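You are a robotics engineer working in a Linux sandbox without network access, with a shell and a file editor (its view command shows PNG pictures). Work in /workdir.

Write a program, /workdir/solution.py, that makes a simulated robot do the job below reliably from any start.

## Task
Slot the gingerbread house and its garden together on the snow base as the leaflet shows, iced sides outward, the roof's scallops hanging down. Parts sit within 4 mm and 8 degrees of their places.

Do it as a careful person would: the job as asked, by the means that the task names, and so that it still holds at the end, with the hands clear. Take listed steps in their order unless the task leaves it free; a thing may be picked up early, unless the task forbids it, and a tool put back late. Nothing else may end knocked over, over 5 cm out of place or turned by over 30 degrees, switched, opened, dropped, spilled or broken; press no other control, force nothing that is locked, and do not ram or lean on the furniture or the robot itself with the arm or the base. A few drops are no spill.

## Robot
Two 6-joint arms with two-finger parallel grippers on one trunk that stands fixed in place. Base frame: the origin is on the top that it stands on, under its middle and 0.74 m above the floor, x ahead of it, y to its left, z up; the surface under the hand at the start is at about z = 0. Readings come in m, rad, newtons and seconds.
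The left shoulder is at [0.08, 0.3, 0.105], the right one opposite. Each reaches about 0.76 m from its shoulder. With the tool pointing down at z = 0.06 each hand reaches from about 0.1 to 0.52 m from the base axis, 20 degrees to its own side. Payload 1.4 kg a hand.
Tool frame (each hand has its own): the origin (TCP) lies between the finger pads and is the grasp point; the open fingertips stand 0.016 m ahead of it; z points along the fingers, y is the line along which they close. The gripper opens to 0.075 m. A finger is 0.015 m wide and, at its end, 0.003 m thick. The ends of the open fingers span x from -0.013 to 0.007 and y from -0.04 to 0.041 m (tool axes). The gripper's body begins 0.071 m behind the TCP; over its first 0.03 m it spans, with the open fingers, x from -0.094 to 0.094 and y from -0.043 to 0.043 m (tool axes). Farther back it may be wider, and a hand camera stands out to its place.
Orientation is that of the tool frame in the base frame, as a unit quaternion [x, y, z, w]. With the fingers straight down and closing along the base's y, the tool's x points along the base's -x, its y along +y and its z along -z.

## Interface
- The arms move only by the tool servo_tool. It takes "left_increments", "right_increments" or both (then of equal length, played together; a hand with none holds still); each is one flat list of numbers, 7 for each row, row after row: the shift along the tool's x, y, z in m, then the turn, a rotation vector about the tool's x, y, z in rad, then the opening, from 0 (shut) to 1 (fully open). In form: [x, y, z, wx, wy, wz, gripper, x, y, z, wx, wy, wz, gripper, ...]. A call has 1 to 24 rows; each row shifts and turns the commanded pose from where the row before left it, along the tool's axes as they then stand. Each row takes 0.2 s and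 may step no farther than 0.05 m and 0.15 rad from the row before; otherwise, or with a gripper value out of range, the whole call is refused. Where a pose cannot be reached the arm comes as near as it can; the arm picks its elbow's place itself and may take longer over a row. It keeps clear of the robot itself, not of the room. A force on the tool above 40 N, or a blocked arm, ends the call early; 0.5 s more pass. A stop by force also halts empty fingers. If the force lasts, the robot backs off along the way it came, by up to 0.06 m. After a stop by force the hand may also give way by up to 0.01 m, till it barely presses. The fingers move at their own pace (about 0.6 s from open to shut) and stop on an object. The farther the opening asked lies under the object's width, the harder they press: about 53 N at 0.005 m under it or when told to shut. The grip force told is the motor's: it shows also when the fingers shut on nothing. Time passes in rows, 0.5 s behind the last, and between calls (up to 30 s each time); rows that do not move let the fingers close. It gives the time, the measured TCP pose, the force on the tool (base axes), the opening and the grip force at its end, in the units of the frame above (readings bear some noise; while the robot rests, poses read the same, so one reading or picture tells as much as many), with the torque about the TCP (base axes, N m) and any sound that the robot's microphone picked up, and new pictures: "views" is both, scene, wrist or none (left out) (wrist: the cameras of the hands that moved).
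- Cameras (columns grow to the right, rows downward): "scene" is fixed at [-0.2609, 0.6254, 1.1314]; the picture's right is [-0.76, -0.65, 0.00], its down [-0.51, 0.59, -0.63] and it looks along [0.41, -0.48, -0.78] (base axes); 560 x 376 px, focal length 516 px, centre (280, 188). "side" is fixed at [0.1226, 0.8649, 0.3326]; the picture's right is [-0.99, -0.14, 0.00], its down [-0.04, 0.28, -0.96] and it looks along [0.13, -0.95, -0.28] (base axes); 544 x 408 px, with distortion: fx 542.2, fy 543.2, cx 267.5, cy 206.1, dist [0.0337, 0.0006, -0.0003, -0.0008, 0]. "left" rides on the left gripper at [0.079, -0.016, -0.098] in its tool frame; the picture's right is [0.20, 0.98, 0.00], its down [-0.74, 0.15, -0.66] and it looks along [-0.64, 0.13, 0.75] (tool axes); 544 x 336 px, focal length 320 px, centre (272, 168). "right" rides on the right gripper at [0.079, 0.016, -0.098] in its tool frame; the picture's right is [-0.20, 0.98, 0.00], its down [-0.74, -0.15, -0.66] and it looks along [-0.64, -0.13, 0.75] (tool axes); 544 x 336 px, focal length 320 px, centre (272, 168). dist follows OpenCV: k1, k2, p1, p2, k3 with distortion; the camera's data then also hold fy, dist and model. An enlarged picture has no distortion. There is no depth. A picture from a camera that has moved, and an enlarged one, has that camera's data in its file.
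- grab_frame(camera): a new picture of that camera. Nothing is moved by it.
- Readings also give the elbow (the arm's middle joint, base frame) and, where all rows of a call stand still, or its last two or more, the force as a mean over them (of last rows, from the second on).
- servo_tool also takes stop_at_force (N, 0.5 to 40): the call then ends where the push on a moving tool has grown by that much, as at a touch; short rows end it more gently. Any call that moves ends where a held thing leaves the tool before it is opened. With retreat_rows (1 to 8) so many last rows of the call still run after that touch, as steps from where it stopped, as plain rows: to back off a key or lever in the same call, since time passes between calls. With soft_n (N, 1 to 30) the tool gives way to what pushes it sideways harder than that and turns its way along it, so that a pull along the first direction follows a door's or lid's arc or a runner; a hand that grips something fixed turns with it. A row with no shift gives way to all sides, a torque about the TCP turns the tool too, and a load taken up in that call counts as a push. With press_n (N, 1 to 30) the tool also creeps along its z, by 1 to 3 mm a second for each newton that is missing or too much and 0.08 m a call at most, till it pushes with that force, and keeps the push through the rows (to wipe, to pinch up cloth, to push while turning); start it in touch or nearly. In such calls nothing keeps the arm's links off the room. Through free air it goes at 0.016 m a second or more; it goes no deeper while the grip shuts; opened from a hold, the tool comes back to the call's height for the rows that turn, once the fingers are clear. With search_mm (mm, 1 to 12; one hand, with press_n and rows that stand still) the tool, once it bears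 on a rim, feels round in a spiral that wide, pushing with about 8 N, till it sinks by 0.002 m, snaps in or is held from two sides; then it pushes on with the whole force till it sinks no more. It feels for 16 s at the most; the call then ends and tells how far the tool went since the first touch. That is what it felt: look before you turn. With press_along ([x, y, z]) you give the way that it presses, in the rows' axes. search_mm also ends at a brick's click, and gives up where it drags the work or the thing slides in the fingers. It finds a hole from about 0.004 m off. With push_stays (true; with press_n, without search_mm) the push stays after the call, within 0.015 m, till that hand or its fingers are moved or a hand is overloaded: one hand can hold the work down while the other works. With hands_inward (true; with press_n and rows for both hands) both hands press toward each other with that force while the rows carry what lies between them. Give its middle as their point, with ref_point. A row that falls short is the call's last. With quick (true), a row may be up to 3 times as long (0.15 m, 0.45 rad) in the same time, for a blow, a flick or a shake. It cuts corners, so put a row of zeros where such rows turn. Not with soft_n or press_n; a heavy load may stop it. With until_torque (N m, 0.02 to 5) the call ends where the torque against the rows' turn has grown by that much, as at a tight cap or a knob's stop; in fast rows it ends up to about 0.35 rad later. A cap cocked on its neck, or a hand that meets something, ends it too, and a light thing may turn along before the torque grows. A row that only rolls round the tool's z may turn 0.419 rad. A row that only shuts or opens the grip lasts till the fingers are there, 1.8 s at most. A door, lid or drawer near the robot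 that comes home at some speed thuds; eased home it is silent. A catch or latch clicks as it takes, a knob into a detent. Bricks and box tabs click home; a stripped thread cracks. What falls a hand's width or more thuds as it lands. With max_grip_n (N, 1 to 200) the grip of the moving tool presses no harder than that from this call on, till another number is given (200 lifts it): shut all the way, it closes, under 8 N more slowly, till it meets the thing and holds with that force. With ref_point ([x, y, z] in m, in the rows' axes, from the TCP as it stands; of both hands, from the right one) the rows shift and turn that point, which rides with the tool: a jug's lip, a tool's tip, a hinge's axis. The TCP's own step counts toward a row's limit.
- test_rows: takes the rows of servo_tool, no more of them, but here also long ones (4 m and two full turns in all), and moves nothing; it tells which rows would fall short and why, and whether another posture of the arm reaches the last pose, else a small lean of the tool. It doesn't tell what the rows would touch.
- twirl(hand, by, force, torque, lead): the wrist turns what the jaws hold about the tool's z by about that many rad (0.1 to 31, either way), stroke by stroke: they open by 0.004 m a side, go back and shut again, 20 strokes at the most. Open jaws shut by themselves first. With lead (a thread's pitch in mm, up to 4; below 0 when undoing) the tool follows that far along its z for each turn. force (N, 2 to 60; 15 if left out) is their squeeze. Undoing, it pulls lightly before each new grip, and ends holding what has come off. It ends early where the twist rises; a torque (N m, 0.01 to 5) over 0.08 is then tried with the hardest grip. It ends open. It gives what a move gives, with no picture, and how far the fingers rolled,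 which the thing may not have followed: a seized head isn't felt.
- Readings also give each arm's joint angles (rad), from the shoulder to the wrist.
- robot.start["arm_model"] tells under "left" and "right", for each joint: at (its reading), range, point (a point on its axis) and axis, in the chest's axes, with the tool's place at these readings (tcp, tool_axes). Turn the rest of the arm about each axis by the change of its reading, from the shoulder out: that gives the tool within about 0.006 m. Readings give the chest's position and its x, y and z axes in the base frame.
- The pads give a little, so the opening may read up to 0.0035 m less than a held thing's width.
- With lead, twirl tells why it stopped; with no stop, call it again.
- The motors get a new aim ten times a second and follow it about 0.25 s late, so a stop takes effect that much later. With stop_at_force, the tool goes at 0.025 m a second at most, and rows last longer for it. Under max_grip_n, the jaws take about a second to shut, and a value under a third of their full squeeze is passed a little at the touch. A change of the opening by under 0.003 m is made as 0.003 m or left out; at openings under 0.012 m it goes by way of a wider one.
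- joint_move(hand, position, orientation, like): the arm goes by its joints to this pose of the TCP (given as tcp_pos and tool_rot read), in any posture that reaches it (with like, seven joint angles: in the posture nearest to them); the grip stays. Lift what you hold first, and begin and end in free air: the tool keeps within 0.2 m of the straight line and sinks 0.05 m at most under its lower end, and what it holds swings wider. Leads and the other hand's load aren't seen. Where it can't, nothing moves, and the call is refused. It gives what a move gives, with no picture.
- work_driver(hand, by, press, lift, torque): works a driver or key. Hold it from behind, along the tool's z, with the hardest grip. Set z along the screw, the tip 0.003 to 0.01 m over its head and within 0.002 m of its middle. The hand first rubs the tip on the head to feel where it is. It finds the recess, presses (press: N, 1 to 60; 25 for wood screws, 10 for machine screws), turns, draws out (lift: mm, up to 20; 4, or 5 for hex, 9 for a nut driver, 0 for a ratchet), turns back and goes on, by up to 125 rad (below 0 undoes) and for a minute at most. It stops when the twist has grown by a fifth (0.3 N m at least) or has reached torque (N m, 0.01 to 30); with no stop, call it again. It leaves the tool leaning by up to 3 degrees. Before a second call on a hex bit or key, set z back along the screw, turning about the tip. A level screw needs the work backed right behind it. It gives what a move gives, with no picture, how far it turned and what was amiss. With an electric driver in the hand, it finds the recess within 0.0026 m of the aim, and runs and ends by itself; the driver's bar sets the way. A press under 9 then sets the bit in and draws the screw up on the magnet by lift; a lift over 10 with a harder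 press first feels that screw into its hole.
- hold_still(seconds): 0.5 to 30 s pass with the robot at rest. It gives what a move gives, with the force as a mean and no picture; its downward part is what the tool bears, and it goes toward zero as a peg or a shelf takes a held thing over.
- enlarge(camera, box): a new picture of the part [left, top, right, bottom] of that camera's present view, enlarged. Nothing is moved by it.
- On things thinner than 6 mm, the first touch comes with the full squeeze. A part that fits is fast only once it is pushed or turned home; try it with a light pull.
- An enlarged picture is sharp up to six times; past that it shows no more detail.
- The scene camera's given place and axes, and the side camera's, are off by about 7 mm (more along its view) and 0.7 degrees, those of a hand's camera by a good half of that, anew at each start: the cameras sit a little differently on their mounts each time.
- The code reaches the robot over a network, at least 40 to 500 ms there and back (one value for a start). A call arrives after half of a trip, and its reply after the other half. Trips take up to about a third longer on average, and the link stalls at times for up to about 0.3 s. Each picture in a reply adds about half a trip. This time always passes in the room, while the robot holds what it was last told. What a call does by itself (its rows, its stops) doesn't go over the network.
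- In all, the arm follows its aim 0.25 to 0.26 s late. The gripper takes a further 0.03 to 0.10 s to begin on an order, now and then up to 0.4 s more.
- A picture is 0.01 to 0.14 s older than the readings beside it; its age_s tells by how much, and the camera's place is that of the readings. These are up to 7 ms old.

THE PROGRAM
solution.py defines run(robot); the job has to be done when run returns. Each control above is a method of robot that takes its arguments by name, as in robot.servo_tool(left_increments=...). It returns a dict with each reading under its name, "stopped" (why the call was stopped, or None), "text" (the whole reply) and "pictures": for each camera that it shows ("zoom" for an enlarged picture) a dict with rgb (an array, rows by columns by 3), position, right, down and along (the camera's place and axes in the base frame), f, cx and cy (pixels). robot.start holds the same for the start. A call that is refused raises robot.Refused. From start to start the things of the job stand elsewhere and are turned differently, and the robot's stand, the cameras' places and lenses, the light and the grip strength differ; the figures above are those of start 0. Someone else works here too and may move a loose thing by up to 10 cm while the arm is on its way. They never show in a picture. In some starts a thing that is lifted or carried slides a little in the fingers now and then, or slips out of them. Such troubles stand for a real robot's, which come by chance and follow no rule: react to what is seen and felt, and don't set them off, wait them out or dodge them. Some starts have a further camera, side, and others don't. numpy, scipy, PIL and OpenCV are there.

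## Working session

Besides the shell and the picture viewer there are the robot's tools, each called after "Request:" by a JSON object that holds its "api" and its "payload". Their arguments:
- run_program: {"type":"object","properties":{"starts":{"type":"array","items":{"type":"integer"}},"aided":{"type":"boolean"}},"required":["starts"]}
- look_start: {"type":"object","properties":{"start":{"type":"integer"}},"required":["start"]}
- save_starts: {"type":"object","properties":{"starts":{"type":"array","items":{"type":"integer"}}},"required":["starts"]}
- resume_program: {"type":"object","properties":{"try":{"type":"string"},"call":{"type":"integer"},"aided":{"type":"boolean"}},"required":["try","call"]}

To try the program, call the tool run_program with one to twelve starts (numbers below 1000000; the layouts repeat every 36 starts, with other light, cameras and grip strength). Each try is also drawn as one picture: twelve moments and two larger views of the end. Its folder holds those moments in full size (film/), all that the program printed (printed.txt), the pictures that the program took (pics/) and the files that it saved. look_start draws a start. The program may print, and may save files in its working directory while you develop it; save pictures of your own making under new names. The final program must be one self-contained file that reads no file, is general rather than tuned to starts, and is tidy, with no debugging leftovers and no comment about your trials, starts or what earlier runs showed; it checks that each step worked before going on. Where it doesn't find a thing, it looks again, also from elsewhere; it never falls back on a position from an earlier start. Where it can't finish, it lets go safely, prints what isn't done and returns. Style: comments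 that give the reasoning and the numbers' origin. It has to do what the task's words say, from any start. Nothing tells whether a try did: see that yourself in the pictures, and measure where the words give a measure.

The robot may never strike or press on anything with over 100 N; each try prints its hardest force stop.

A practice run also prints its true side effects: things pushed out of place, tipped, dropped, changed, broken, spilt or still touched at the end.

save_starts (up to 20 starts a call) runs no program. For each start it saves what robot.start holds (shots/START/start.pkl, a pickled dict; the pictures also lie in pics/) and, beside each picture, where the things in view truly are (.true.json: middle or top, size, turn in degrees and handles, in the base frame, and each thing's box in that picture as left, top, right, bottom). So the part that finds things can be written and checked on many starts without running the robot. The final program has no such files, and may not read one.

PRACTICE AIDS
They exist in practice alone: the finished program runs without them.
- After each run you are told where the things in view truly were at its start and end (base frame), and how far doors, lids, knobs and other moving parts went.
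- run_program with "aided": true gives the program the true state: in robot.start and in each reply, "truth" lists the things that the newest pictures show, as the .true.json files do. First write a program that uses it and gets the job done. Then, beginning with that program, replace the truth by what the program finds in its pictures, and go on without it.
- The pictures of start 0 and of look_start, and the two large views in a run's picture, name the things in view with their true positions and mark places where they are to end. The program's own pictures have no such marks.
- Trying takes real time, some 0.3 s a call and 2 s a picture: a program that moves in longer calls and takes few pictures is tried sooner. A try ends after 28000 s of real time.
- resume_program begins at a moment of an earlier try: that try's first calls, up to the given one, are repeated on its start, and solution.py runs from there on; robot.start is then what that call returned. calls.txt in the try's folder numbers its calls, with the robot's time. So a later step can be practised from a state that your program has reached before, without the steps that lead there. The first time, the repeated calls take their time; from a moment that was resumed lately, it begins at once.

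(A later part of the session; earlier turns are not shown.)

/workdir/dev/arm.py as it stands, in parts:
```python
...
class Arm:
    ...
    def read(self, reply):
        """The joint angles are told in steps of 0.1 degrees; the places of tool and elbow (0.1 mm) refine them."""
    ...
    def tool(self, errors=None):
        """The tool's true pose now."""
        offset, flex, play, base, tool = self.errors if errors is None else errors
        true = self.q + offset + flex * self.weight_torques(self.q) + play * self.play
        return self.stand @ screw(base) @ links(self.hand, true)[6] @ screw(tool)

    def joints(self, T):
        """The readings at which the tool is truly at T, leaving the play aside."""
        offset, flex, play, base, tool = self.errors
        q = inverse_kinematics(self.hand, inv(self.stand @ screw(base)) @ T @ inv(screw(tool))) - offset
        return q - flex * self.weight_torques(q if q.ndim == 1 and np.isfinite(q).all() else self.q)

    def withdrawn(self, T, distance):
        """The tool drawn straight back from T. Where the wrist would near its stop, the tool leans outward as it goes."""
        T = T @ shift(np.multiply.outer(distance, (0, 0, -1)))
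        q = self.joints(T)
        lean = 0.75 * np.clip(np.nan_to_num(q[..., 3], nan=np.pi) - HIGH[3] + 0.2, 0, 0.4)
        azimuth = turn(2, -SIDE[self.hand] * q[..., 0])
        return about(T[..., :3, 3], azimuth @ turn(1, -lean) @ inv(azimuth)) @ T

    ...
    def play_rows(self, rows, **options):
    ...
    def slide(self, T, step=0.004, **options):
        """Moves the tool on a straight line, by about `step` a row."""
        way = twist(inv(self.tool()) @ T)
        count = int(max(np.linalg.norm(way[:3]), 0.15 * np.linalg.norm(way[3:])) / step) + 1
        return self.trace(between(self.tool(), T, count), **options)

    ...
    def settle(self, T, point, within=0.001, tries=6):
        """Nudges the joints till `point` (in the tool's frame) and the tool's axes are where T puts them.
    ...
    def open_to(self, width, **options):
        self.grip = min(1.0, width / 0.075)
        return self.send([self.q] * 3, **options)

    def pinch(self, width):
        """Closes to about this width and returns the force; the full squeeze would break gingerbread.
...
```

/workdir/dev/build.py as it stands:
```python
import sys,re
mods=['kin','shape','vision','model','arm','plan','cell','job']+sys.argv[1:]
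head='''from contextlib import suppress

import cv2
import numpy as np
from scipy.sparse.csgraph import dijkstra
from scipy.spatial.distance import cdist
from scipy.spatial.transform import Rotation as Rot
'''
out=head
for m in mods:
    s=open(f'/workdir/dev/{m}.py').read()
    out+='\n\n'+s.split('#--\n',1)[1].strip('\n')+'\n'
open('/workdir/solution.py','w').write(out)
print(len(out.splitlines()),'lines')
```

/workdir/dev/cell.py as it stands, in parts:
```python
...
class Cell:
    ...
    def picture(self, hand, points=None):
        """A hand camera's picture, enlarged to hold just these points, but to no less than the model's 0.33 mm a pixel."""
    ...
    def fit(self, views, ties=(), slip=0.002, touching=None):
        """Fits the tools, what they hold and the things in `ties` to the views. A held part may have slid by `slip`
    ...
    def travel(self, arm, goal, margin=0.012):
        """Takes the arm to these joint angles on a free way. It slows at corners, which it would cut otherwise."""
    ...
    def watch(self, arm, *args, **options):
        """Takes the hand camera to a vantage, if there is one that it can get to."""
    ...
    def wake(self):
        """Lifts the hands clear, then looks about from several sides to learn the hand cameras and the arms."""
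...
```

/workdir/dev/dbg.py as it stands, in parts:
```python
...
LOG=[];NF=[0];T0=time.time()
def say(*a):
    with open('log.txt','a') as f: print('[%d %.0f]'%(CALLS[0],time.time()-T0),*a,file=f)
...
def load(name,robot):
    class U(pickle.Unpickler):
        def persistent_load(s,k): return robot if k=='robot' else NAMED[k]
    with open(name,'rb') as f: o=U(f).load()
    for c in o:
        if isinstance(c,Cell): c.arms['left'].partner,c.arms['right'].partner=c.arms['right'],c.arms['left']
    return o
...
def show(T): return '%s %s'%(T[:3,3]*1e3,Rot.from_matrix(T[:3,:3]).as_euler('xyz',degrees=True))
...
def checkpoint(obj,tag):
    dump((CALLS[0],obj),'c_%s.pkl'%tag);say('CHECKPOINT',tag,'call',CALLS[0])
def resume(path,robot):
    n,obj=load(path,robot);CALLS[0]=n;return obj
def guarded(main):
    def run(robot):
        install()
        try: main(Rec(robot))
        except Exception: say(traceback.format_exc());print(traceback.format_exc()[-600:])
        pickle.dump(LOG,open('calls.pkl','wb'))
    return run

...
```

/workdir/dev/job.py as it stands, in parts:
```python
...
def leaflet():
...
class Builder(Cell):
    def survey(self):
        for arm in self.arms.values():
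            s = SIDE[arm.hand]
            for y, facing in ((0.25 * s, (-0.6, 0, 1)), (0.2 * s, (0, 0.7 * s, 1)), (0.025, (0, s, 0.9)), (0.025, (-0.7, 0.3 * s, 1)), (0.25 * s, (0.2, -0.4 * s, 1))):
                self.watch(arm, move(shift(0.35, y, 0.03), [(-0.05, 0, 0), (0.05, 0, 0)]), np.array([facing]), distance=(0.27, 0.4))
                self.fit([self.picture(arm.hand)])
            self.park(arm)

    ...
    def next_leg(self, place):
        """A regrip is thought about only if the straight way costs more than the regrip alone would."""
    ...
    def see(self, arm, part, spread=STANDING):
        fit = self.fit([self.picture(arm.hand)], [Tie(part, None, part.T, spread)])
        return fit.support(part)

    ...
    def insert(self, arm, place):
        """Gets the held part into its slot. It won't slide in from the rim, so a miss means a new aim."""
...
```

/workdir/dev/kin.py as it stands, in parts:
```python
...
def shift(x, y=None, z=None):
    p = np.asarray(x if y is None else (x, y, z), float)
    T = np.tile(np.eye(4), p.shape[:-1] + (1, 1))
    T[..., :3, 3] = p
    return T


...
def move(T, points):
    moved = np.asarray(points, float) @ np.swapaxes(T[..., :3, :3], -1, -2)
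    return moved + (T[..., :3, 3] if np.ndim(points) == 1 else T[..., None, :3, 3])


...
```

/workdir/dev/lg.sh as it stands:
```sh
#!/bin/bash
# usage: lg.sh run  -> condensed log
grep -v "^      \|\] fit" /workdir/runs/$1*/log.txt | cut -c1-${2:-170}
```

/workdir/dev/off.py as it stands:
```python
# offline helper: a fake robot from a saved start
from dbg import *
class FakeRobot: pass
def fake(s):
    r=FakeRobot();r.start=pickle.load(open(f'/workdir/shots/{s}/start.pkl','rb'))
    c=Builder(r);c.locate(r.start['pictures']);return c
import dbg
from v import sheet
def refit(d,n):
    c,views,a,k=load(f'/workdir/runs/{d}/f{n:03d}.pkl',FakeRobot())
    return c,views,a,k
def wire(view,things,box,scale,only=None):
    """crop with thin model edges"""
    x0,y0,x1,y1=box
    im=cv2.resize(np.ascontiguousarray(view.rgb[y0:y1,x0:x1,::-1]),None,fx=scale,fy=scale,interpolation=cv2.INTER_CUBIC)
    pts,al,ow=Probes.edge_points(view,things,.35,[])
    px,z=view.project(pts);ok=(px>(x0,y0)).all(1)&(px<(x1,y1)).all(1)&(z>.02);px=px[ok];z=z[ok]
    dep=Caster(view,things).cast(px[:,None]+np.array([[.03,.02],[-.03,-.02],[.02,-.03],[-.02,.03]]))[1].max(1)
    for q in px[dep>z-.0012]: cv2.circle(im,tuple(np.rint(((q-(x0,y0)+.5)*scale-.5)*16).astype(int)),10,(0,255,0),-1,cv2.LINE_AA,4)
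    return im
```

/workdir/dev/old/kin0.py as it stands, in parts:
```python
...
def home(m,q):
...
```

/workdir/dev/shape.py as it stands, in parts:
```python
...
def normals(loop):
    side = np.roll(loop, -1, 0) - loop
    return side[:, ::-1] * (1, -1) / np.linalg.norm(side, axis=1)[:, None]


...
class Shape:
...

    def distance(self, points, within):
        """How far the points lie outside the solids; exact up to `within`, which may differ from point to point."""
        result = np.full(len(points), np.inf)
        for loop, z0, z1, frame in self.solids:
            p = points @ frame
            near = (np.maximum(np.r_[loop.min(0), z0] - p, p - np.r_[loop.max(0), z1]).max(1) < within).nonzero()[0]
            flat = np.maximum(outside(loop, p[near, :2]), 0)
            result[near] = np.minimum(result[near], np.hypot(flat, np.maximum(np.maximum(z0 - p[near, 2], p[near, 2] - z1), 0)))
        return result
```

View /workdir/runs/046_start4/film.png

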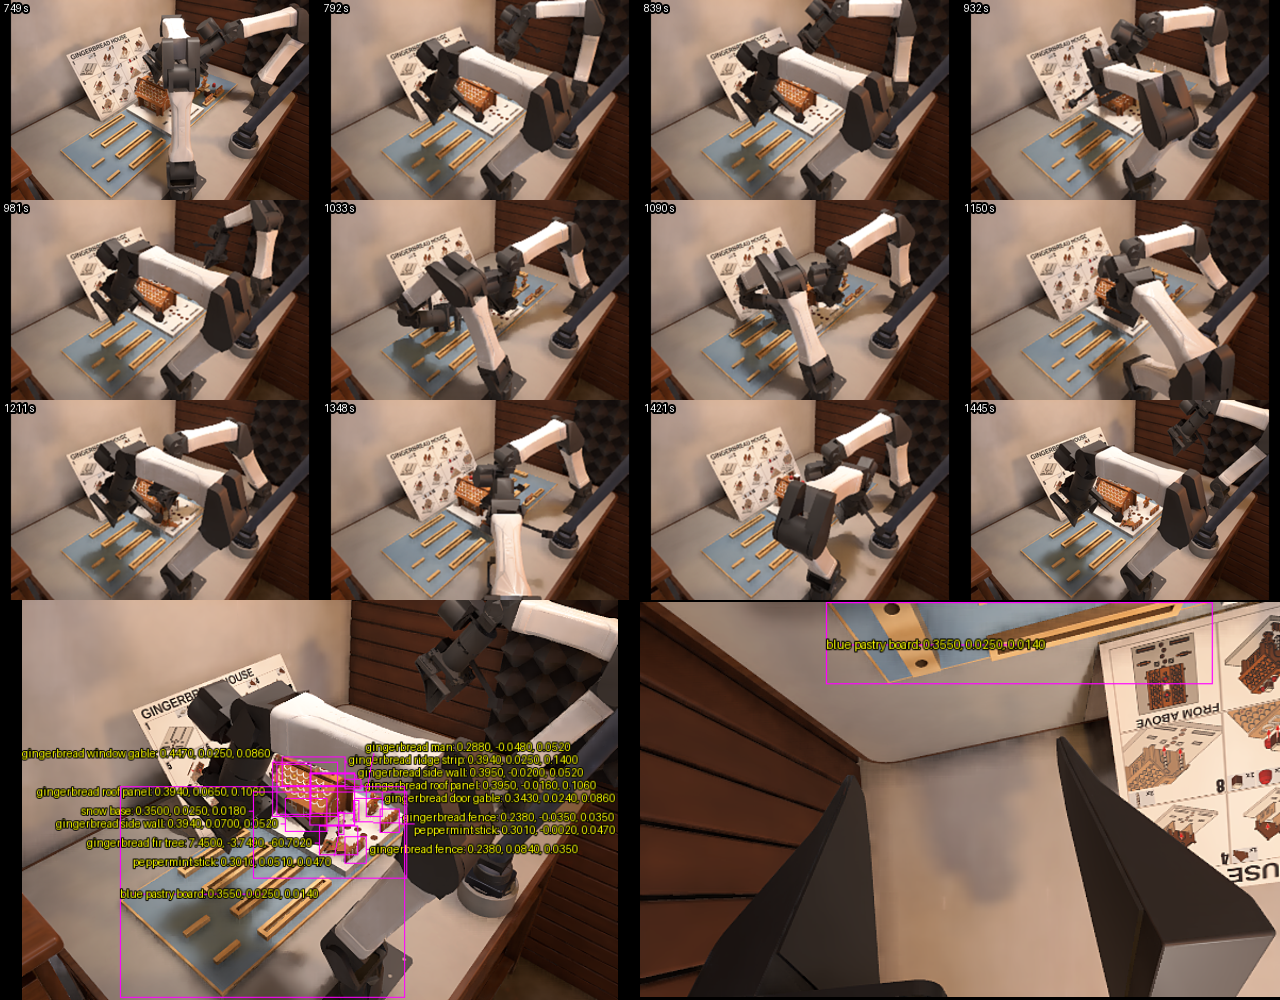

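```bash
cd /workdir; awk '/15_over/,/15_done/' runs/046_start4/log.txt | cut -c1-200 | tail -32; python3 - <<'EOF'
import pickle,numpy as np
np.set_printoptions(precision=1,suppress=True,linewidth=200)
L=pickle.load(open('/workdir/runs/046_start4/calls.pkl','rb'))
for n,name,k,r in L:
    if 722<=n<=730 and name=='servo_tool':
        print(n,np.array(k['right_increments']).reshape(-1,7)[:,:6]*1e3);print(r['right_wrist_force'],r['right_wrist_torque'],r['right_opening'],r['right_finger_force'],r['right_tcp_pos'])
EOF
```

```text
[692 438] CHECKPOINT 15_over call 692
[697 445]   > hover (5) right tips [ 0.3 -0.5 12.7  0.3 -0.5 12.4] rot [-0.7  0.3  0. ] F10.0 f[1.2 1.7 0.8] 
[700 448] fit 20 0.5s | right f320 460 0.75 d[-0.5 -0.1 -0.1  0.8 -1.2 -1.1] | left f875 477 0.58 d[-0.6 -0.6 -1.2  3.8 -4.9  2. ] | left f320 481 0.81 d[-0.6 -0.6 -1.2  3.8 -4.9  2. ]
      tree 457 0.48 at [288.8  97.5  29.4] [0.1 0.2 0.2] sd [0.2 0.2 0.2 5.6 3.4 3.6] seat d[  0.2  -0.2   0.3   0.5 -12.5  -1.3]
[700 448]   > look (3) right tips [ 0.6  0.1 12.2  0.6  0.1 12.2] rot [0.  0.3 0.1] F10.0 f[1.2 1.7 0.8] 
[710 471]   > aim (10) right tips [ 0.7 -0.3 12.8  0.7 -0.3 12.7] rot [-0.1  0.3  0.1] F9.5 f[-2.9 -3.9 -1.4] 
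[713 474] fit 21 0.4s | right f320 456 0.74 d[ 0.2 -0.3 -0.1  1.6  0.3 -0.3] | left f875 478 0.59 d[-0.5 -0.6 -1.   3.5 -4.1  2.2] | left f320 477 0.83 d[-0.5 -0.6 -1.   3.5 -4.1  2.2]
      tree 456 0.48 at [289.1  96.3  30. ] [-0.2  0.1  0.1] sd [0.2 0.1 0.1 5.5 3.3 3.6] seat d[ 0.1  0.  -0.1 -0.   0.4 -0.9]
[713 474]   > look (3) right tips [ 0.8 -0.5 12.9  0.7 -0.5 12.8] rot [-0.2  0.2  0.2] F9.5 f[-2.9 -3.9 -1.4] 
[721 490]   > aim (8) right tips [ 0.1  0.6 12.9  0.1  0.6 12.9] rot [0.1 0.4 0. ] F10.2 f[-0.8  0.  -0.2] 
[722 493]   > dip (1) right tips [-0.2 -0.7  3.4 -0.2 -0.8  2.9] rot [-1.  1. -0.] F9.7 f[-0.9 -2.4  0.4] 
[725 496] fit 22 0.6s | right f320 452 0.74 d[ 0.   0.4 -0.6  0.6 -1.1  0.1] | left f883 486 0.60 d[-0.4 -0.5 -1.   3.4 -3.8  1.9] | left f320 478 0.82 d[-0.4 -0.5 -1.   3.4 -3.8  1.9]
      tree 404 0.49 at [287.6  96.4  20.4] [-1.  1.  0.] sd [0.2 0.2 0.1 5.6 3.6 3.7] seat d[-0.2 -0.1  0.3 -0.1 -0.3 -0.8]
[725 496]   > look (3) right tips [-0.  -0.5  3.1 -0.1 -0.5  2.6] rot [-1.  1.  0.] F9.7 f[-0.9 -2.4  0.4] 
[726 500] REPLY None ['heard: crash']
[729 504] fit 23 0.6s | right f320 444 0.67 d[-0.4  0.3  0.5  0.2  1.  -1.3] | left f890 491 0.54 d[-0.3 -0.4 -0.9  3.2 -3.5  1.8] | left f320 472 0.82 d[-0.3 -0.4 -0.9  3.2 -3.5  1.8]
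      tree 383 0.13 at [288.5  94.6  13.4] [-1.6  0.  -0.2] sd [0.2 0.3 0.3 9.  3.9 3.9] seat d[ 0. -0.  0.  0.  0.  0.]
[729 504]   > look (3) right tips [ 0.6 -1.7 -2.5  0.8 -1.7 -2.8] rot [-0.5  0.1 -0.3] F8.6 f[3.  4.1 1.4] 
[729 504]   > lower (4) right tips [ 0.6 -1.7 -2.5  0.8 -1.7 -2.8] rot [-0.5  0.1 -0.3] F8.6 f[3.  4.1 1.4] True
[731 509]   > release (2) right tcp [288.7  83.7 107. ] [-179.2   15.1  -90.2] open 20.7 F0.1 
[734 511] fit 24 0.6s | right f320 440 0.71 d[ 0.2  0.5  0.1 -1.3  1.7 -0.3] | left f890 472 0.49 d[-0.4 -0.3 -0.8  3.1 -3.1  1.9] | left f320 477 0.78 d[-0.4 -0.3 -0.8  3.1 -3.1  1.9]
      tree 622 0.09 at [287.3  95.   11.8] [ 0.9  4.2 -0.9] sd [ 0.6  0.3  0.3  8.2 14.1 14.2]
[734 511]   > inspect (3) right tcp [288.7  83.7 107. ] [-179.3   15.1  -90.2] open 20.7 F0.1 (622, 0.09163987138263666)
[734 511] RESULT tree [-0.7 -2.  -5.2] [ 0.9  4.2 -0.9]
[734 511] CHECKPOINT 15_done call 734
722 [[  2.2  -0.1   8.3 -10.6  16.4   3.1]
 [  0.5   0.    1.8  -2.5   3.7   0.7]
 [  0.5  -0.    1.9  -2.4   3.7   0.7]
 [  0.5  -0.    1.9  -2.4   3.7   0.6]
 [  0.5  -0.1   1.8  -2.4   3.6   0.7]
 [  0.5   0.    1.9  -2.4   3.7   0.7]]
[-0.9, -2.4, 0.4] [-0.02, 0.02, -0.01] 0.0068 9.7 [0.2961, 0.0866, 0.0767]
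726 [[ -5.7   0.9 -12.4  38.2 -35.9  -3.5]
 [  0.5   0.3   1.3   5.8  -5.8  -1.1]
 [  0.5   0.3   1.4   5.8  -5.7  -1.2]]
[3.0, 4.1, 1.4] [-0.04, 0.05, -0.02] 0.0077 8.6 [0.2945, 0.0858, 0.0709]
730 [[  3.3  -0.5   6.7 -19.6  19.4   0.6]
 [  0.   -0.   -0.   -0.    0.    0. ]
 [  0.   -0.   -0.   -0.    0.    0. ]]
[1.2, 1.6, 0.4] [-0.04, 0.03, 0.02] 0.0207 0.0 [0.2947, 0.086, 0.0704]
```

```bash
cd /workdir; cat dev/sh.py; python3 - <<'EOF'
import sys; sys.path.insert(0,'/workdir/dev')
from off import *
ims=[]
for n in (22,23,24):
    c,views,a,k=refit('046_start4',n)
    ims.append(np.hstack([views[0].rgb,views[1].rgb[:336,:544] if views[1].rgb.shape[0]>=336 else cv2.resize(views[1].rgb,(544,336))]))
cv2.imwrite('/tmp/a.png',np.vstack(ims)[:,:,::-1])
EOF
```

```text
import sys,cv2
from v import sheet
# usage: sh.py dir cols scale n1 n2 ...
d=sys.argv[1]
ims=[]
for n in sys.argv[4:]:
    im=cv2.imread(f'{d}/f{int(n):03d}.jpg' if n.isdigit() else f'{d}/{n}');cv2.putText(im,n,(4,20),0,.7,(0,255,255),2);ims.append(im)
sheet(ims,int(sys.argv[2]),'/tmp/a.png',float(sys.argv[3]))
```

View /tmp/a.png

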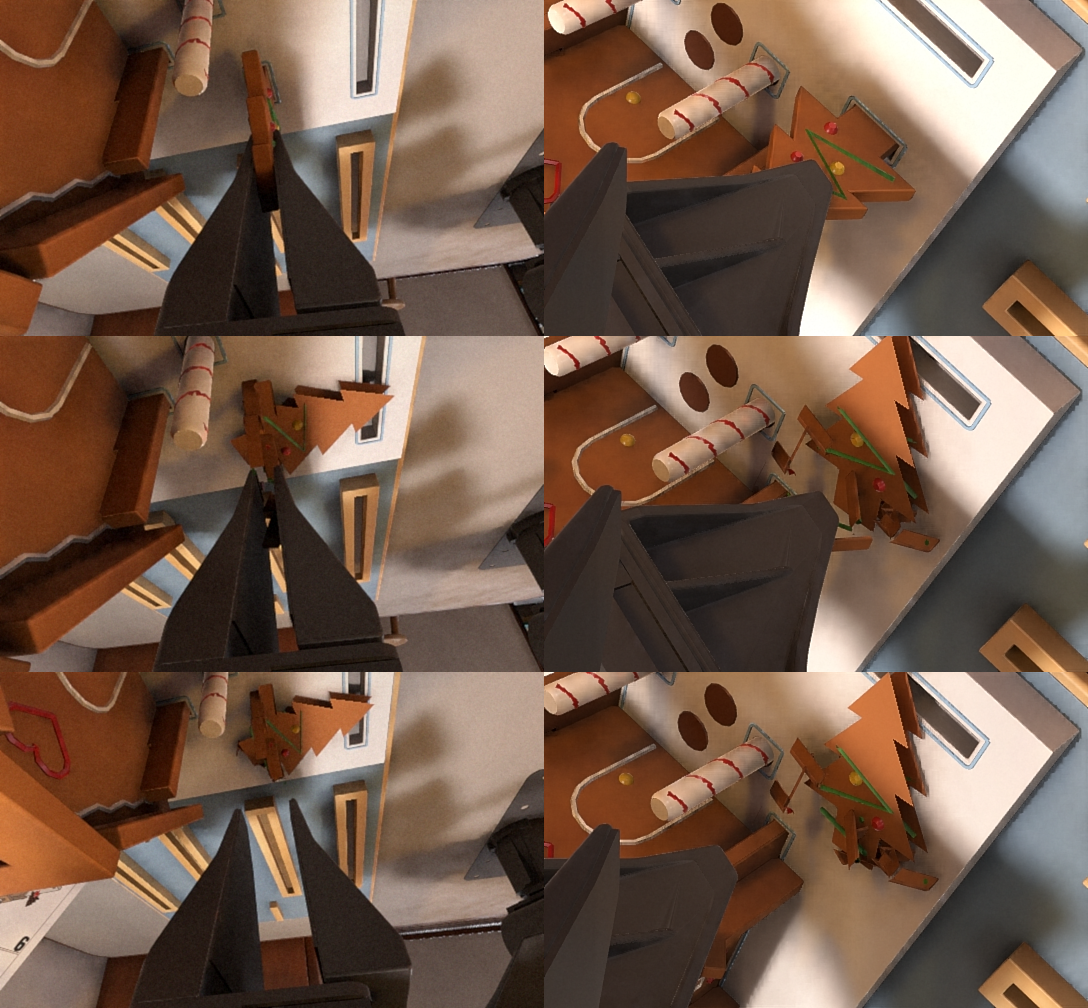

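```bash
cd /workdir/dev; cat > x.py <<'EOF'
from dbg import *
#--
def crashed(robot): return any('crash' in l[3]['text'] for l in LOG[MARK[0]:])
MARK=[0]
def grip(arm,F):
    want=6.9-F/4.8
    for _ in range(14):
        arm.open_to(0.02)
        x=arm.opening*1e3;aim=2*x+2*round(want/2-x)
        if abs(aim-want)<0.2: break
        arm.pinch(0.0102)
    else: arm.open_to(0.02)
    arm.pinch(want/1000);arm.play_rows([[0,0,0.0002,0,0,0,arm.grip],[0,0,-0.0002,0,0,0,arm.grip]])
    say('   grip',F,'->',arm.squeeze,'open %.1f'%(arm.opening*1e3))
def main(robot):
    b,=resume('/workdir/runs/045_start4/c_12_done.pkl',robot)
    P={p.name:p for p in b.places}
    for name,mode in (('left fence','push'),('tree','push'),('man','grip'),('right fence','grip')):
        leg=b.next_leg(P[name]);arm,part,grasp=leg.arm,leg.part,leg.grasp
        say('PART',name,mode,show(part.T),show(grasp));MARK[0]=len(LOG)
        arm.open_to(leg.opening)
        b.travel(arm, arm.joints(arm.withdrawn(part.T @ grasp, leg.back)))
        b.see(arm, part)
        arm.settle(arm.withdrawn(part.T @ grasp, leg.back), np.zeros(3), 0.002, 3)
        arm.slide(part.T @ grasp);b.see(arm, part)
        arm.settle(part.T @ grasp, np.zeros(3), 0.0012)
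        T0=arm.tool()
        if mode=='grip':
            for F in (11,13,15,17,19,21,23):
                grip(arm,F)
                if crashed(robot): break
        else:
            grip(arm,10)
            for d in (2,3.5,5,7,10):
                for ax in ((0,0,-1.5),(0,1,0),(0,-1,0),(1,0,0),(-1,0,0)):
                    arm.slide(shift(np.array(ax)*d/1000)@T0,0.002)
                    say('   push',np.array(ax)*d,'went',(arm.tool()[:3,3]-T0[:3,3])*1e3,'open %.1f F %.1f'%(arm.opening*1e3,arm.squeeze),arm.force)
                    if crashed(robot): break
                    arm.slide(shift(0,0,0.001)@T0,0.002)
                if crashed(robot): break
        b.see(arm,part)
        arm.open_to(0.02);arm.slide(arm.withdrawn(T0,leg.back));P[name].part=part
run=guarded(main)
EOF
python3 build.py dbg x
```

```text
1708 lines
```

Request:
{"api": "resume_program", "payload": {"try": "045_start4", "call": 589}}

```text
start 4: the program ran to its end; ended at 984 s after 16 calls; force stops 0; side effects: gb fence1 broken; picture: runs/047_start4/film.png
truly, at the start (base frame, m): gingerbread side wall middle [0.24, 0.25, 0.047], turned -90.0 degrees; gingerbread side wall middle [0.31, 0.25, 0.047], turned -90.0 degrees; gingerbread door gable middle [0.4, -0.2, 0.071], turned -90.0 degrees; gingerbread window gable middle [0.475, -0.2, 0.071], turned -90.0 degrees; gingerbread roof panel middle [0.39, 0.25, 0.045], turned -90.0 degrees; gingerbread roof panel middle [0.465, 0.25, 0.045], turned -90.0 degrees; gingerbread ridge strip middle [0.3, 0.392, 0.026], turned -90.0 degrees; gingerbread chimney middle [0.276, -0.197, 0.027], turned 73.0 degrees; gumdrop middle [0.372, -0.219, 0.02], turned -154.0 degrees; peppermint stick middle [0.385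, -0.345, 0.042], turned -90.0 degrees; gingerbread fence middle [0.24, -0.155, 0.03], turned -90.0 degrees; gumdrop middle [0.291, -0.29, 0.02], turned -116.0 degrees; peppermint stick middle [0.455, -0.345, 0.042], turned -90.0 degrees; gingerbread fence middle [0.24, -0.245, 0.03], turned -90.0 degrees; gingerbread fir tree middle [0.32, -0.155, 0.05], turned -90.0 degrees; gingerbread man middle [0.32, -0.24, 0.047], turned -90.0 degrees
truly, at the end (base frame, m): gingerbread side wall middle [0.395, -0.02, 0.052], turned 0.0 degrees; gingerbread side wall middle [0.394, 0.07, 0.052], turned -180.0 degrees; gingerbread door gable middle [0.343, 0.024, 0.086], turned -89.0 degrees; gingerbread window gable middle [0.447, 0.025, 0.086], turned 91.0 degrees; gingerbread roof panel middle [0.394, 0.065, 0.106], turned -179.0 degrees; gingerbread roof panel middle [0.395, -0.016, 0.106], turned 1.0 degrees; gingerbread ridge strip middle [0.394, 0.025, 0.14], turned -89.0 degrees; gingerbread chimney middle [0.394, 0.025, 0.159], turned 91.0 degrees; gumdrop middle [0.364, 0.024, 0.152], turned -122.0 degrees; peppermint stick middle [0.385, -0.345, 0.042], turned -90.0 degrees; gingerbread fence middle [0.24, -0.155, 0.03], turned -90.0 degrees; gumdrop middle [0.425, 0.025, 0.152], turned -133.0 degrees; peppermint stick middle [0.455, -0.345, 0.042], turned -90.0 degrees; gingerbread fence middle [7.45, -2.75, -60.722], turned -90.0 degrees; gingerbread fir tree middle [0.32, -0.155, 0.05], turned -90.0 degrees; gingerbread man middle [0.32, -0.24, 0.047], turned -90.0 degrees
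^
  File "solution.py", line 944, in trace
    return self.follow(steps, **options)
           ~~~~~~~~~~~^^^^^^^^^^^^^^^^^^
  File "solution.py", line 927, in follow
    return self.send(commands, **options)
           ~~~~~~~~~^^^^^^^^^^^^^^^^^^^^^
  File "solution.py", line 906, in send
    return self.play_rows(rows, **options)
           ~~~~~~~~~~~~~~^^^^^^^^^^^^^^^^^
  File "solution.py", line 915, in play_rows
    raise Stopped(reply['stopped'] or 'out of reach')
<run_path>.Stopped: stopped in row 2 (right hand): the held thing left the tool; the commanded pose is now the measured one
```

```bash
cd /workdir; dev/lg.sh 047 150
```

```text
[589 0] PART left fence push [ 240. -245.   12.] [0. 0. 0.] [-0.  -1.8 30.8] [-180.   15.  -90.]
[602 15]    grip 10 -> 9.8 open 6.6
[603 17]    push [ 0.  0. -3.] went [ 0.5  0.2 -0.4] open 6.6 F 9.5 [-0.3 -1.7  7.8]
[605 20] REPLY stopped in row 2 (right hand): the held thing left the tool; the commanded pose is now the measured one ['heard: crash']
[605 20] Traceback (most recent call last):
  File "solution.py", line 1644, in run
    try: main(Rec(robot))
  File "solution.py", line 1701, in main
    arm.slide(shift(np.array(ax)*d/1000)@T0,0.002)
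    ~~~~~~~~~^^^^^^^^^^^^^^^^^^^^^^^^^^^^^^^^^^^^^
  File "solution.py", line 933, in slide
    return self.trace(between(self.tool(), T, count), **options)
  File "solution.py", line 944, in trace
    return self.follow(steps, **options)
  File "solution.py", line 927, in follow
    return self.send(commands, **options)
  File "solution.py", line 906, in send
    return self.play_rows(rows, **options)
  File "solution.py", line 915, in play_rows
    raise Stopped(reply['stopped'] or 'out of reach')
<run_path>.Stopped: stopped in row 2 (right hand): the held thing left the tool; the commanded pose is now the measured one
```

```bash
cd /workdir/dev; python3 - <<'EOF'
s=open('x.py').read()
s=s.replace("(('left fence','push'),('tree','push'),('man','grip'),('right fence','grip'))","(('left fence','grip'),('man','grip'),('tree','push'),('right fence','push'))")
s=s.replace("        if mode=='grip':","        with suppress(Stopped):\n          if mode=='grip':").replace("        else:\n            grip(arm,10)","          else:\n            grip(arm,6.3)")
s=s.replace("(11,13,15,17,19,21,23)","(9,11,13,15,17,19,21,23)")
open('x.py','w').write(s)
EOF
python3 build.py dbg x
```

```text
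1709 lines
```

Request:
{"api": "resume_program", "payload": {"try": "045_start4", "call": 589}}

```text
start 4: the program ran to its end; ended at 1532 s after 434 calls; force stops 0; side effects: gb fence1 broken; picture: runs/048_start4/film.png
truly, at the start (base frame, m): gingerbread side wall middle [0.24, 0.25, 0.047], turned -90.0 degrees; gingerbread side wall middle [0.31, 0.25, 0.047], turned -90.0 degrees; gingerbread door gable middle [0.4, -0.2, 0.071], turned -90.0 degrees; gingerbread window gable middle [0.475, -0.2, 0.071], turned -90.0 degrees; gingerbread roof panel middle [0.39, 0.25, 0.045], turned -90.0 degrees; gingerbread roof panel middle [0.465, 0.25, 0.045], turned -90.0 degrees; gingerbread ridge strip middle [0.3, 0.392, 0.026], turned -90.0 degrees; gingerbread chimney middle [0.276, -0.197, 0.027], turned 73.0 degrees; gumdrop middle [0.372, -0.219, 0.02], turned -154.0 degrees; peppermint stick middle [0.385, -0.345, 0.042], turned -90.0 degrees; gingerbread fence middle [0.24, -0.155, 0.03], turned -90.0 degrees; gumdrop middle [0.291, -0.29, 0.02], turned -116.0 degrees; peppermint stick middle [0.455, -0.345, 0.042], turned -90.0 degrees; gingerbread fence middle [0.24, -0.245, 0.03], turned -90.0 degrees; gingerbread fir tree middle [0.32, -0.155, 0.05], turned -90.0 degrees; gingerbread man middle [0.32, -0.24, 0.047], turned -90.0 degrees
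truly, at the end (base frame, m): gingerbread side wall middle [0.395, -0.02, 0.052], turned 0.0 degrees; gingerbread side wall middle [0.394, 0.07, 0.052], turned -180.0 degrees; gingerbread door gable middle [0.343, 0.024, 0.086], turned -89.0 degrees; gingerbread window gable middle [0.447, 0.025, 0.086], turned 91.0 degrees; gingerbread roof panel middle [0.394, 0.065, 0.106], turned -179.0 degrees; gingerbread roof panel middle [0.395, -0.016, 0.106], turned 1.0 degrees; gingerbread ridge strip middle [0.394, 0.025, 0.14], turned -89.0 degrees; gingerbread chimney middle [0.394, 0.025, 0.159], turned 91.0 degrees; gumdrop middle [0.364, 0.024, 0.152], turned -122.0 degrees; peppermint stick middle [0.385, -0.345, 0.042], turned -90.0 degrees; gingerbread fence middle [0.24, -0.156, 0.03], turned -90.0 degrees; gumdrop middle [0.425, 0.025, 0.152], turned -133.0 degrees; peppermint stick middle [0.455, -0.345, 0.042], turned -90.0 degrees; gingerbread fir tree middle [0.32, -0.156, 0.05], turned -90.0 degrees; gingerbread man middle [0.32, -0.24, 0.047], turned -90.0 degrees; snow base middle [0.35, 0.025, 0.018], turned -90.0 degrees
```

```bash
cd /workdir; dev/lg.sh 048 150
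```

```text
[589 0] PART left fence grip [ 240. -245.   12.] [0. 0. 0.] [-0.  -1.8 30.8] [-180.   15.  -90.]
[602 15]    grip 9 -> 9.3 open 6.6
[632 36] REPLY None ['heard: crash']
[633 38]    grip 11 -> 0.1 open 5.9
[636 44] PART man grip [ 320. -240.   12.] [0. 0. 0.] [-0.  -1.8 66.8] [-180.   15.  -90.]
[673 77]    grip 9 -> 4.4 open 6.8
[704 105]    grip 11 -> 8.9 open 6.8
[735 131]    grip 13 -> 18.2 open 6.6
[766 162]    grip 15 -> 18.3 open 6.6
[769 168]    grip 17 -> 18.6 open 6.6
[800 193]    grip 19 -> 19.0 open 6.6
[831 220]    grip 21 -> 18.7 open 6.6
[862 246]    grip 23 -> 18.7 open 6.6
[865 251] PART tree push [ 320. -155.   12.] [0. 0. 0.] [-0.  -1.8 54.8] [-180.   15.  -90.]
[906 283]    grip 6.3 -> 9.5 open 6.8
[907 285]    push [ 0.  0. -3.] went [-0.9  0.2 -0.2] open 6.8 F 9.2 [ 0.5 -0.6  7.2]
[909 288]    push [0 2 0] went [-0.7  1.8  0. ] open 6.8 F 9.7 [-2.2 -2.6  1. ]
[911 292]    push [ 0 -2  0] went [-1.7 -2.6  0.6] open 6.8 F 9.7 [2.5 3.1 1.2]
[913 297]    push [2 0 0] went [-0.1 -0.5 -0.1] open 6.8 F 10.1 [-4.9 -1.8  0.8]
[915 301]    push [-2  0  0] went [-2.   1.3 -0.4] open 6.8 F 9.8 [3.9 0.1 0.4]
[917 307]    push [ 0.   0.  -5.2] went [-0.2  0.6 -0.5] open 6.8 F 9.5 [ 1.3 -0.1  9.6]
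[919 313]    push [0.  3.5 0. ] went [-0.5  2.2  0.2] open 6.8 F 9.6 [-3.1 -2.3  0.4]
[921 318]    push [ 0.  -3.5  0. ] went [-0.  -2.7  0.7] open 6.8 F 9.6 [3.1 2.8 0.8]
[923 323]    push [3.5 0.  0. ] went [-0.1 -1.1 -0.1] open 6.8 F 9.6 [-5.1 -0.6 -0.1]
[925 327]    push [-3.5  0.   0. ] went [-1.9  1.5  1. ] open 6.8 F 9.3 [ 3.8  0.5 -0.9]
[927 333]    push [ 0.   0.  -7.5] went [-0.5 -0.3 -0.7] open 6.8 F 9.2 [ 1.   1.1 10.6]
[929 338]    push [0 5 0] went [-1.2  2.4 -0.1] open 6.8 F 9.4 [-2.4 -3.4  0.9]
[931 344]    push [ 0 -5  0] went [ 0.6 -3.4  0.8] open 6.8 F 9.8 [ 2.9  2.9 -0.1]
[933 349]    push [5 0 0] went [ 1.4 -0.7  0. ] open 6.8 F 10.0 [-4.3 -1.1  1.3]
[935 355]    push [-5  0  0] went [-2.5  1.4  1.8] open 6.8 F 9.7 [4.3 0.8 0.6]
[937 362]    push [  0.    0.  -10.5] went [-0.5  0.5 -0.9] open 6.8 F 9.5 [ 0.6  0.5 13.4]
[939 367]    push [0 7 0] went [-1.3  3.2 -0.2] open 6.8 F 9.2 [-4.5 -3.3  1.4]
[941 372]    push [ 0 -7  0] went [ 0.2 -4.2  1.8] open 6.8 F 9.3 [1.7 3.1 0.2]
[943 380]    push [7 0 0] went [ 1.5 -2.3 -0.2] open 6.8 F 9.8 [-5.  -0.8  1.1]
[945 386]    push [-7  0  0] went [-2.9  0.9  1.1] open 6.8 F 9.2 [4.5 0.9 0.6]
[947 394]    push [  0.   0. -15.] went [-0.2 -0.8 -2.7] open 6.8 F 9.9 [-0.3 -0.9 13.2]
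[949 402]    push [ 0 10  0] went [-1.1  4.8 -1.9] open 6.8 F 10.3 [-3.3 -3.9  0.4]
[951 410]    push [  0 -10   0] went [-0.  -5.3  0.9] open 6.8 F 9.5 [4.  3.7 0.3]
[953 418]    push [10  0  0] went [ 2.3 -2.2 -2.1] open 6.8 F 9.4 [-4.7 -1.2 -0.8]
[955 424]    push [-10   0   0] went [-3.7  0.9  1.6] open 6.8 F 9.4 [4.9 0.8 0.7]
[959 433] PART right fence push [ 240. -155.   12.] [0. 0. 0.] [-0. -0. 31.] [-180.    0.  -90.]
[970 446]    grip 6.3 -> 6.3 open 6.8
[971 448]    push [ 0.  0. -3.] went [ 0.3  0.5 -0.8] open 6.8 F 6.6 [ 0.2 -0.5  4.8]
[973 452]    push [0 2 0] went [-0.1  1.3 -0.5] open 6.8 F 6.5 [-1.6 -3.9  1.7]
[975 456]    push [ 0 -2  0] went [ 0.4 -1.8 -0.3] open 6.8 F 6.6 [2.  3.5 1.5]
[977 460]    push [2 0 0] went [ 1.1 -0.4 -0.7] open 6.8 F 5.9 [-3.  -1.   1.1]
[979 465]    push [-2  0  0] went [-0.1  1.4 -0.1] open 6.8 F 6.0 [3.  2.2 0.7]
[981 469]    push [ 0.   0.  -5.2] went [ 1.2  0.  -1.4] open 6.8 F 6.7 [1.  0.8 8.9]
[983 473]    push [0.  3.5 0. ] went [-0.5  2.5 -1. ] open 6.8 F 6.6 [-1.3 -3.9  1.6]
[985 478]    push [ 0.  -3.5  0. ] went [ 1.  -2.2  0.4] open 6.8 F 5.7 [1.3 3.4 0.6]
[987 483]    push [3.5 0.  0. ] went [ 1.3 -1.6 -0.6] open 6.8 F 6.3 [-4.  -1.9  1.7]
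[989 488]    push [-3.5  0.   0. ] went [-0.8  1.1  0.8] open 6.8 F 6.1 [3.5 1.1 2.1]
[991 493]    push [ 0.   0.  -7.5] went [ 0.3 -0.2 -1.6] open 6.8 F 6.1 [-0.3  0.5  8.8]
[993 498]    push [0 5 0] went [-1.2  2.5 -0.7] open 6.8 F 6.3 [-0.5 -4.5 -0.5]
[995 504]    push [ 0 -5  0] went [ 1.3 -2.5  0.2] open 6.8 F 6.0 [2.2 3.  1.4]
[997 509]    push [5 0 0] went [ 1.5 -1.7 -1. ] open 6.8 F 6.2 [-3.8 -1.3  0.1]
[999 513]    push [-5  0  0] went [-1.4  1.7  0.4] open 6.8 F 6.7 [3.9 0.5 0.4]
[1001 519]    push [  0.    0.  -10.5] went [ 0.3 -0.1 -3.8] open 7.0 F 7.3 [-0.3  2.1 10.4]
[1003 524]    push [0 7 0] went [-1.8  2.7 -2.6] open 6.8 F 6.5 [-1.9 -4.5 -0.8]
[1005 529]    push [ 0 -7  0] went [ 1.8 -3.4  0.2] open 6.8 F 6.7 [1.7 4.5 1.6]
[1007 534]    push [7 0 0] went [ 2.3 -2.2 -3.1] open 6.8 F 6.5 [-4.2 -1.6 -0.2]
[1009 539]    push [-7  0  0] went [-2.   1.6  0.3] open 6.8 F 6.8 [ 4.5  0.3 -0.6]
[1011 546]    push [  0.   0. -15.] went [ 0.2 -0.9 -4.9] open 6.8 F 6.1 [ 1.3  1.6 14.9]
[1013 552]    push [ 0 10  0] went [-1.6  3.8 -2.7] open 6.8 F 6.6 [-1.7 -5.8 -0.5]
[1015 557]    push [  0 -10   0] went [ 1.2 -5.   0.5] open 6.8 F 6.5 [2.2 4.4 0.7]
[1017 564]    push [10  0  0] went [ 2.7 -2.5 -3.9] open 6.8 F 6.4 [-4.9 -1.3 -0.9]
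[1019 571]    push [-10   0   0] went [-2.7  1.8  1. ] open 6.8 F 6.5 [4.  0.3 0.7]
```

```bash
cd /workdir; python3 - <<'EOF'
import pickle,numpy as np
def sh(d,ns):
    L=pickle.load(open(f'/workdir/runs/{d}_start4/calls.pkl','rb'));print(d)
    for n,name,k,r in L:
        if n in ns and name=='servo_tool' and 'right_increments' in k:
            g=np.array(k['right_increments']).reshape(-1,7)[:,6]*75
            print(' ',n,np.round(g[:3],2),len(g),'open',r['right_opening'],'F',r['right_finger_force'],'t',r['t'],'crash' in r['text'])
sh('046',list(range(683,687))+[722,726])
sh('047',range(597,606))
sh('048',list(range(599,604))+list(range(629,634))+list(range(732,736))+list(range(763,770))+list(range(903,908)))
EOF
ls runs | tr '\n' ' '
```

```text
046
  684 [21.] 1 open 0.0205 F 0.1 t 1130.5 False
  685 [5.5  6.35] 2 open 0.0068 F 9.2 t 1131.8 False
  686 [6.35 6.35 6.35] 6 open 0.0068 F 10.1 t 1133.7 False
  722 [6.35 6.35 6.35] 6 open 0.0068 F 9.7 t 1192.4 False
  726 [6.35 6.35 6.35] 3 open 0.0077 F 8.6 t 1195.5 True
047
  597 [21.] 1 open 0.0209 F 0.1 t 973.3 False
  598 [20. 20. 20.] 3 open 0.0209 F 0.0 t 974.6 False
  599 [10.3  11.15] 2 open 0.0167 F 0.0 t 976.4 False
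  600 [20. 20. 20.] 3 open 0.0205 F 0.1 t 977.9 False
  601 [5.5  6.27] 2 open 0.0066 F 9.4 t 979.2 False
  602 [6.27 6.27] 2 open 0.0066 F 9.8 t 980.2 False
  603 [6.27 6.27] 2 open 0.0066 F 9.5 t 981.3 False
  604 [6.27] 1 open 0.0066 F 9.3 t 982.2 False
  605 [6.27 6.27] 2 open 0.0059 F 0.0 t 983.6 True
048
  599 [10.3  11.15] 2 open 0.0167 F 0.1 t 976.3 False
  600 [20. 20. 20.] 3 open 0.0205 F 0.0 t 977.5 False
  601 [5.5  6.35] 2 open 0.0066 F 9.0 t 978.8 False
  602 [6.35 6.35] 2 open 0.0066 F 9.3 t 979.9 False
  603 [20. 20. 20.] 3 open 0.0198 F 0.1 t 981.1 False
  629 [20. 20. 20.] 3 open 0.0205 F 0.1 t 1014.9 False
  630 [11.5  11.65] 2 open 0.0114 F 0.1 t 1016.2 False
  631 [20. 20. 20.] 3 open 0.0205 F 0.1 t 1017.5 False
  632 [5.5  6.06] 2 open 0.0059 F 0.1 t 1019.2 True
  633 [6.06 6.06] 2 open 0.0059 F 0.1 t 1020.3 False
  732 [11.7  11.65] 2 open 0.0117 F 0.1 t 1155.2 False
  733 [20. 20. 20.] 3 open 0.0196 F 0.1 t 1156.7 False
  734 [3.7  4.55] 2 open 0.0066 F 18.5 t 1158.0 False
  735 [4.55 4.55] 2 open 0.0066 F 18.2 t 1159.1 False
  763 [11.7  11.65] 2 open 0.0117 F 0.1 t 1195.9 False
  764 [20. 20. 20.] 3 open 0.0196 F 0.0 t 1197.2 False
  765 [3.7  4.55] 2 open 0.0066 F 18.4 t 1198.5 False
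  766 [4.55 4.55] 2 open 0.0066 F 18.3 t 1199.6 False
  767 [20. 20. 20.] 3 open 0.0196 F 0.1 t 1200.9 False
  768 [3.7  4.55] 2 open 0.0066 F 18.3 t 1202.2 False
  769 [4.55 4.55] 2 open 0.0066 F 18.6 t 1203.3 False
  903 [11.7  11.65] 2 open 0.0114 F 0.1 t 1378.8 False
  904 [20. 20. 20.] 3 open 0.0196 F 0.0 t 1380.1 False
  905 [5.7  6.55] 2 open 0.0068 F 9.4 t 1381.3 False
  906 [6.55 6.55] 2 open 0.0068 F 9.5 t 1382.4 False
  907 [6.55 6.55] 2 open 0.0068 F 9.2 t 1383.4 False
002_start1 003_start0 005_start11 006_start11 007_start11 008_start11 008_start18 009_start11 010_start0 010_start11 011_start0 012_start0 013_start0 014_start0 015_start0 016_start0 017_start0 018_start0 019_start0 020_start0 021_start0 022_start0 023_start11 023_start4 024_start11 024_start4 025_start0 026_start0 027_start4 028_start4 029_start4 030_start11 030_start4 031_start4 032_start4 033_start4 034_start4 035_start4 036_start4 037_start4 038_start4 039_start4 040_start4 041_start4 042_start4 043_start4 044_start4 045_start4 046_start4 047_start4 048_start4 
```

```bash
cd /workdir
cd dev; python3 - <<'EOF'
s=open('shape.py').read()
s=s.replace('''    def distance(self, points, within):
        """How far''','''    def spots(self, count):
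        """Points spread by chance over the outer faces, with their normals and materials."""
        random, q = np.random.default_rng(0), self.quads
        size = np.linalg.norm(np.cross(q[:, 2] - q[:, 0], q[:, 3] - q[:, 1]), axis=1)
        faces = random.choice(len(q), 2 * count, p=size / size.sum())
        u, v = random.uniform(0.1, 0.9, (2, len(faces), 1))
        points = (q[faces, 0] * u + q[faces, 1] * (1 - u)) * v + (q[faces, 3] * u + q[faces, 2] * (1 - u)) * (1 - v)
        outer = (self.distance(points + 0.004 * self.normals[faces], 0.001) > 0).nonzero()[0][:count]
        return points[outer], self.normals[faces[outer]], self.materials[faces[outer]]

    def distance(self, points, within):
        """How far''')
open('shape.py','w').write(s)
EOF
cat > x.py <<'EOF'
from dbg import *
#--
def main(robot):
    b=Builder(robot);b.wake();b.places=leaflet();b.survey()
    checkpoint((b,),'a')
    arm=b.arms['right']
    for x,y,f in ((0.3,-0.2,(0,0,1)),(0.3,-0.37,(0,0.3,1)),(0.45,-0.2,(0,0,1)),(0.45,-0.37,(-0.3,0.3,1)),(0.22,-0.25,(0.3,0,1))):
        ok=b.watch(arm,move(shift(x,y,0.03),[(-0.03,0,0),(0.03,0,0)]),np.array([f]),distance=(0.25,0.4));say('watch',ok)
        b.fit([b.picture('right')])
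run=guarded(main)
EOF
python3 build.py dbg x
```

```text
1685 lines
```

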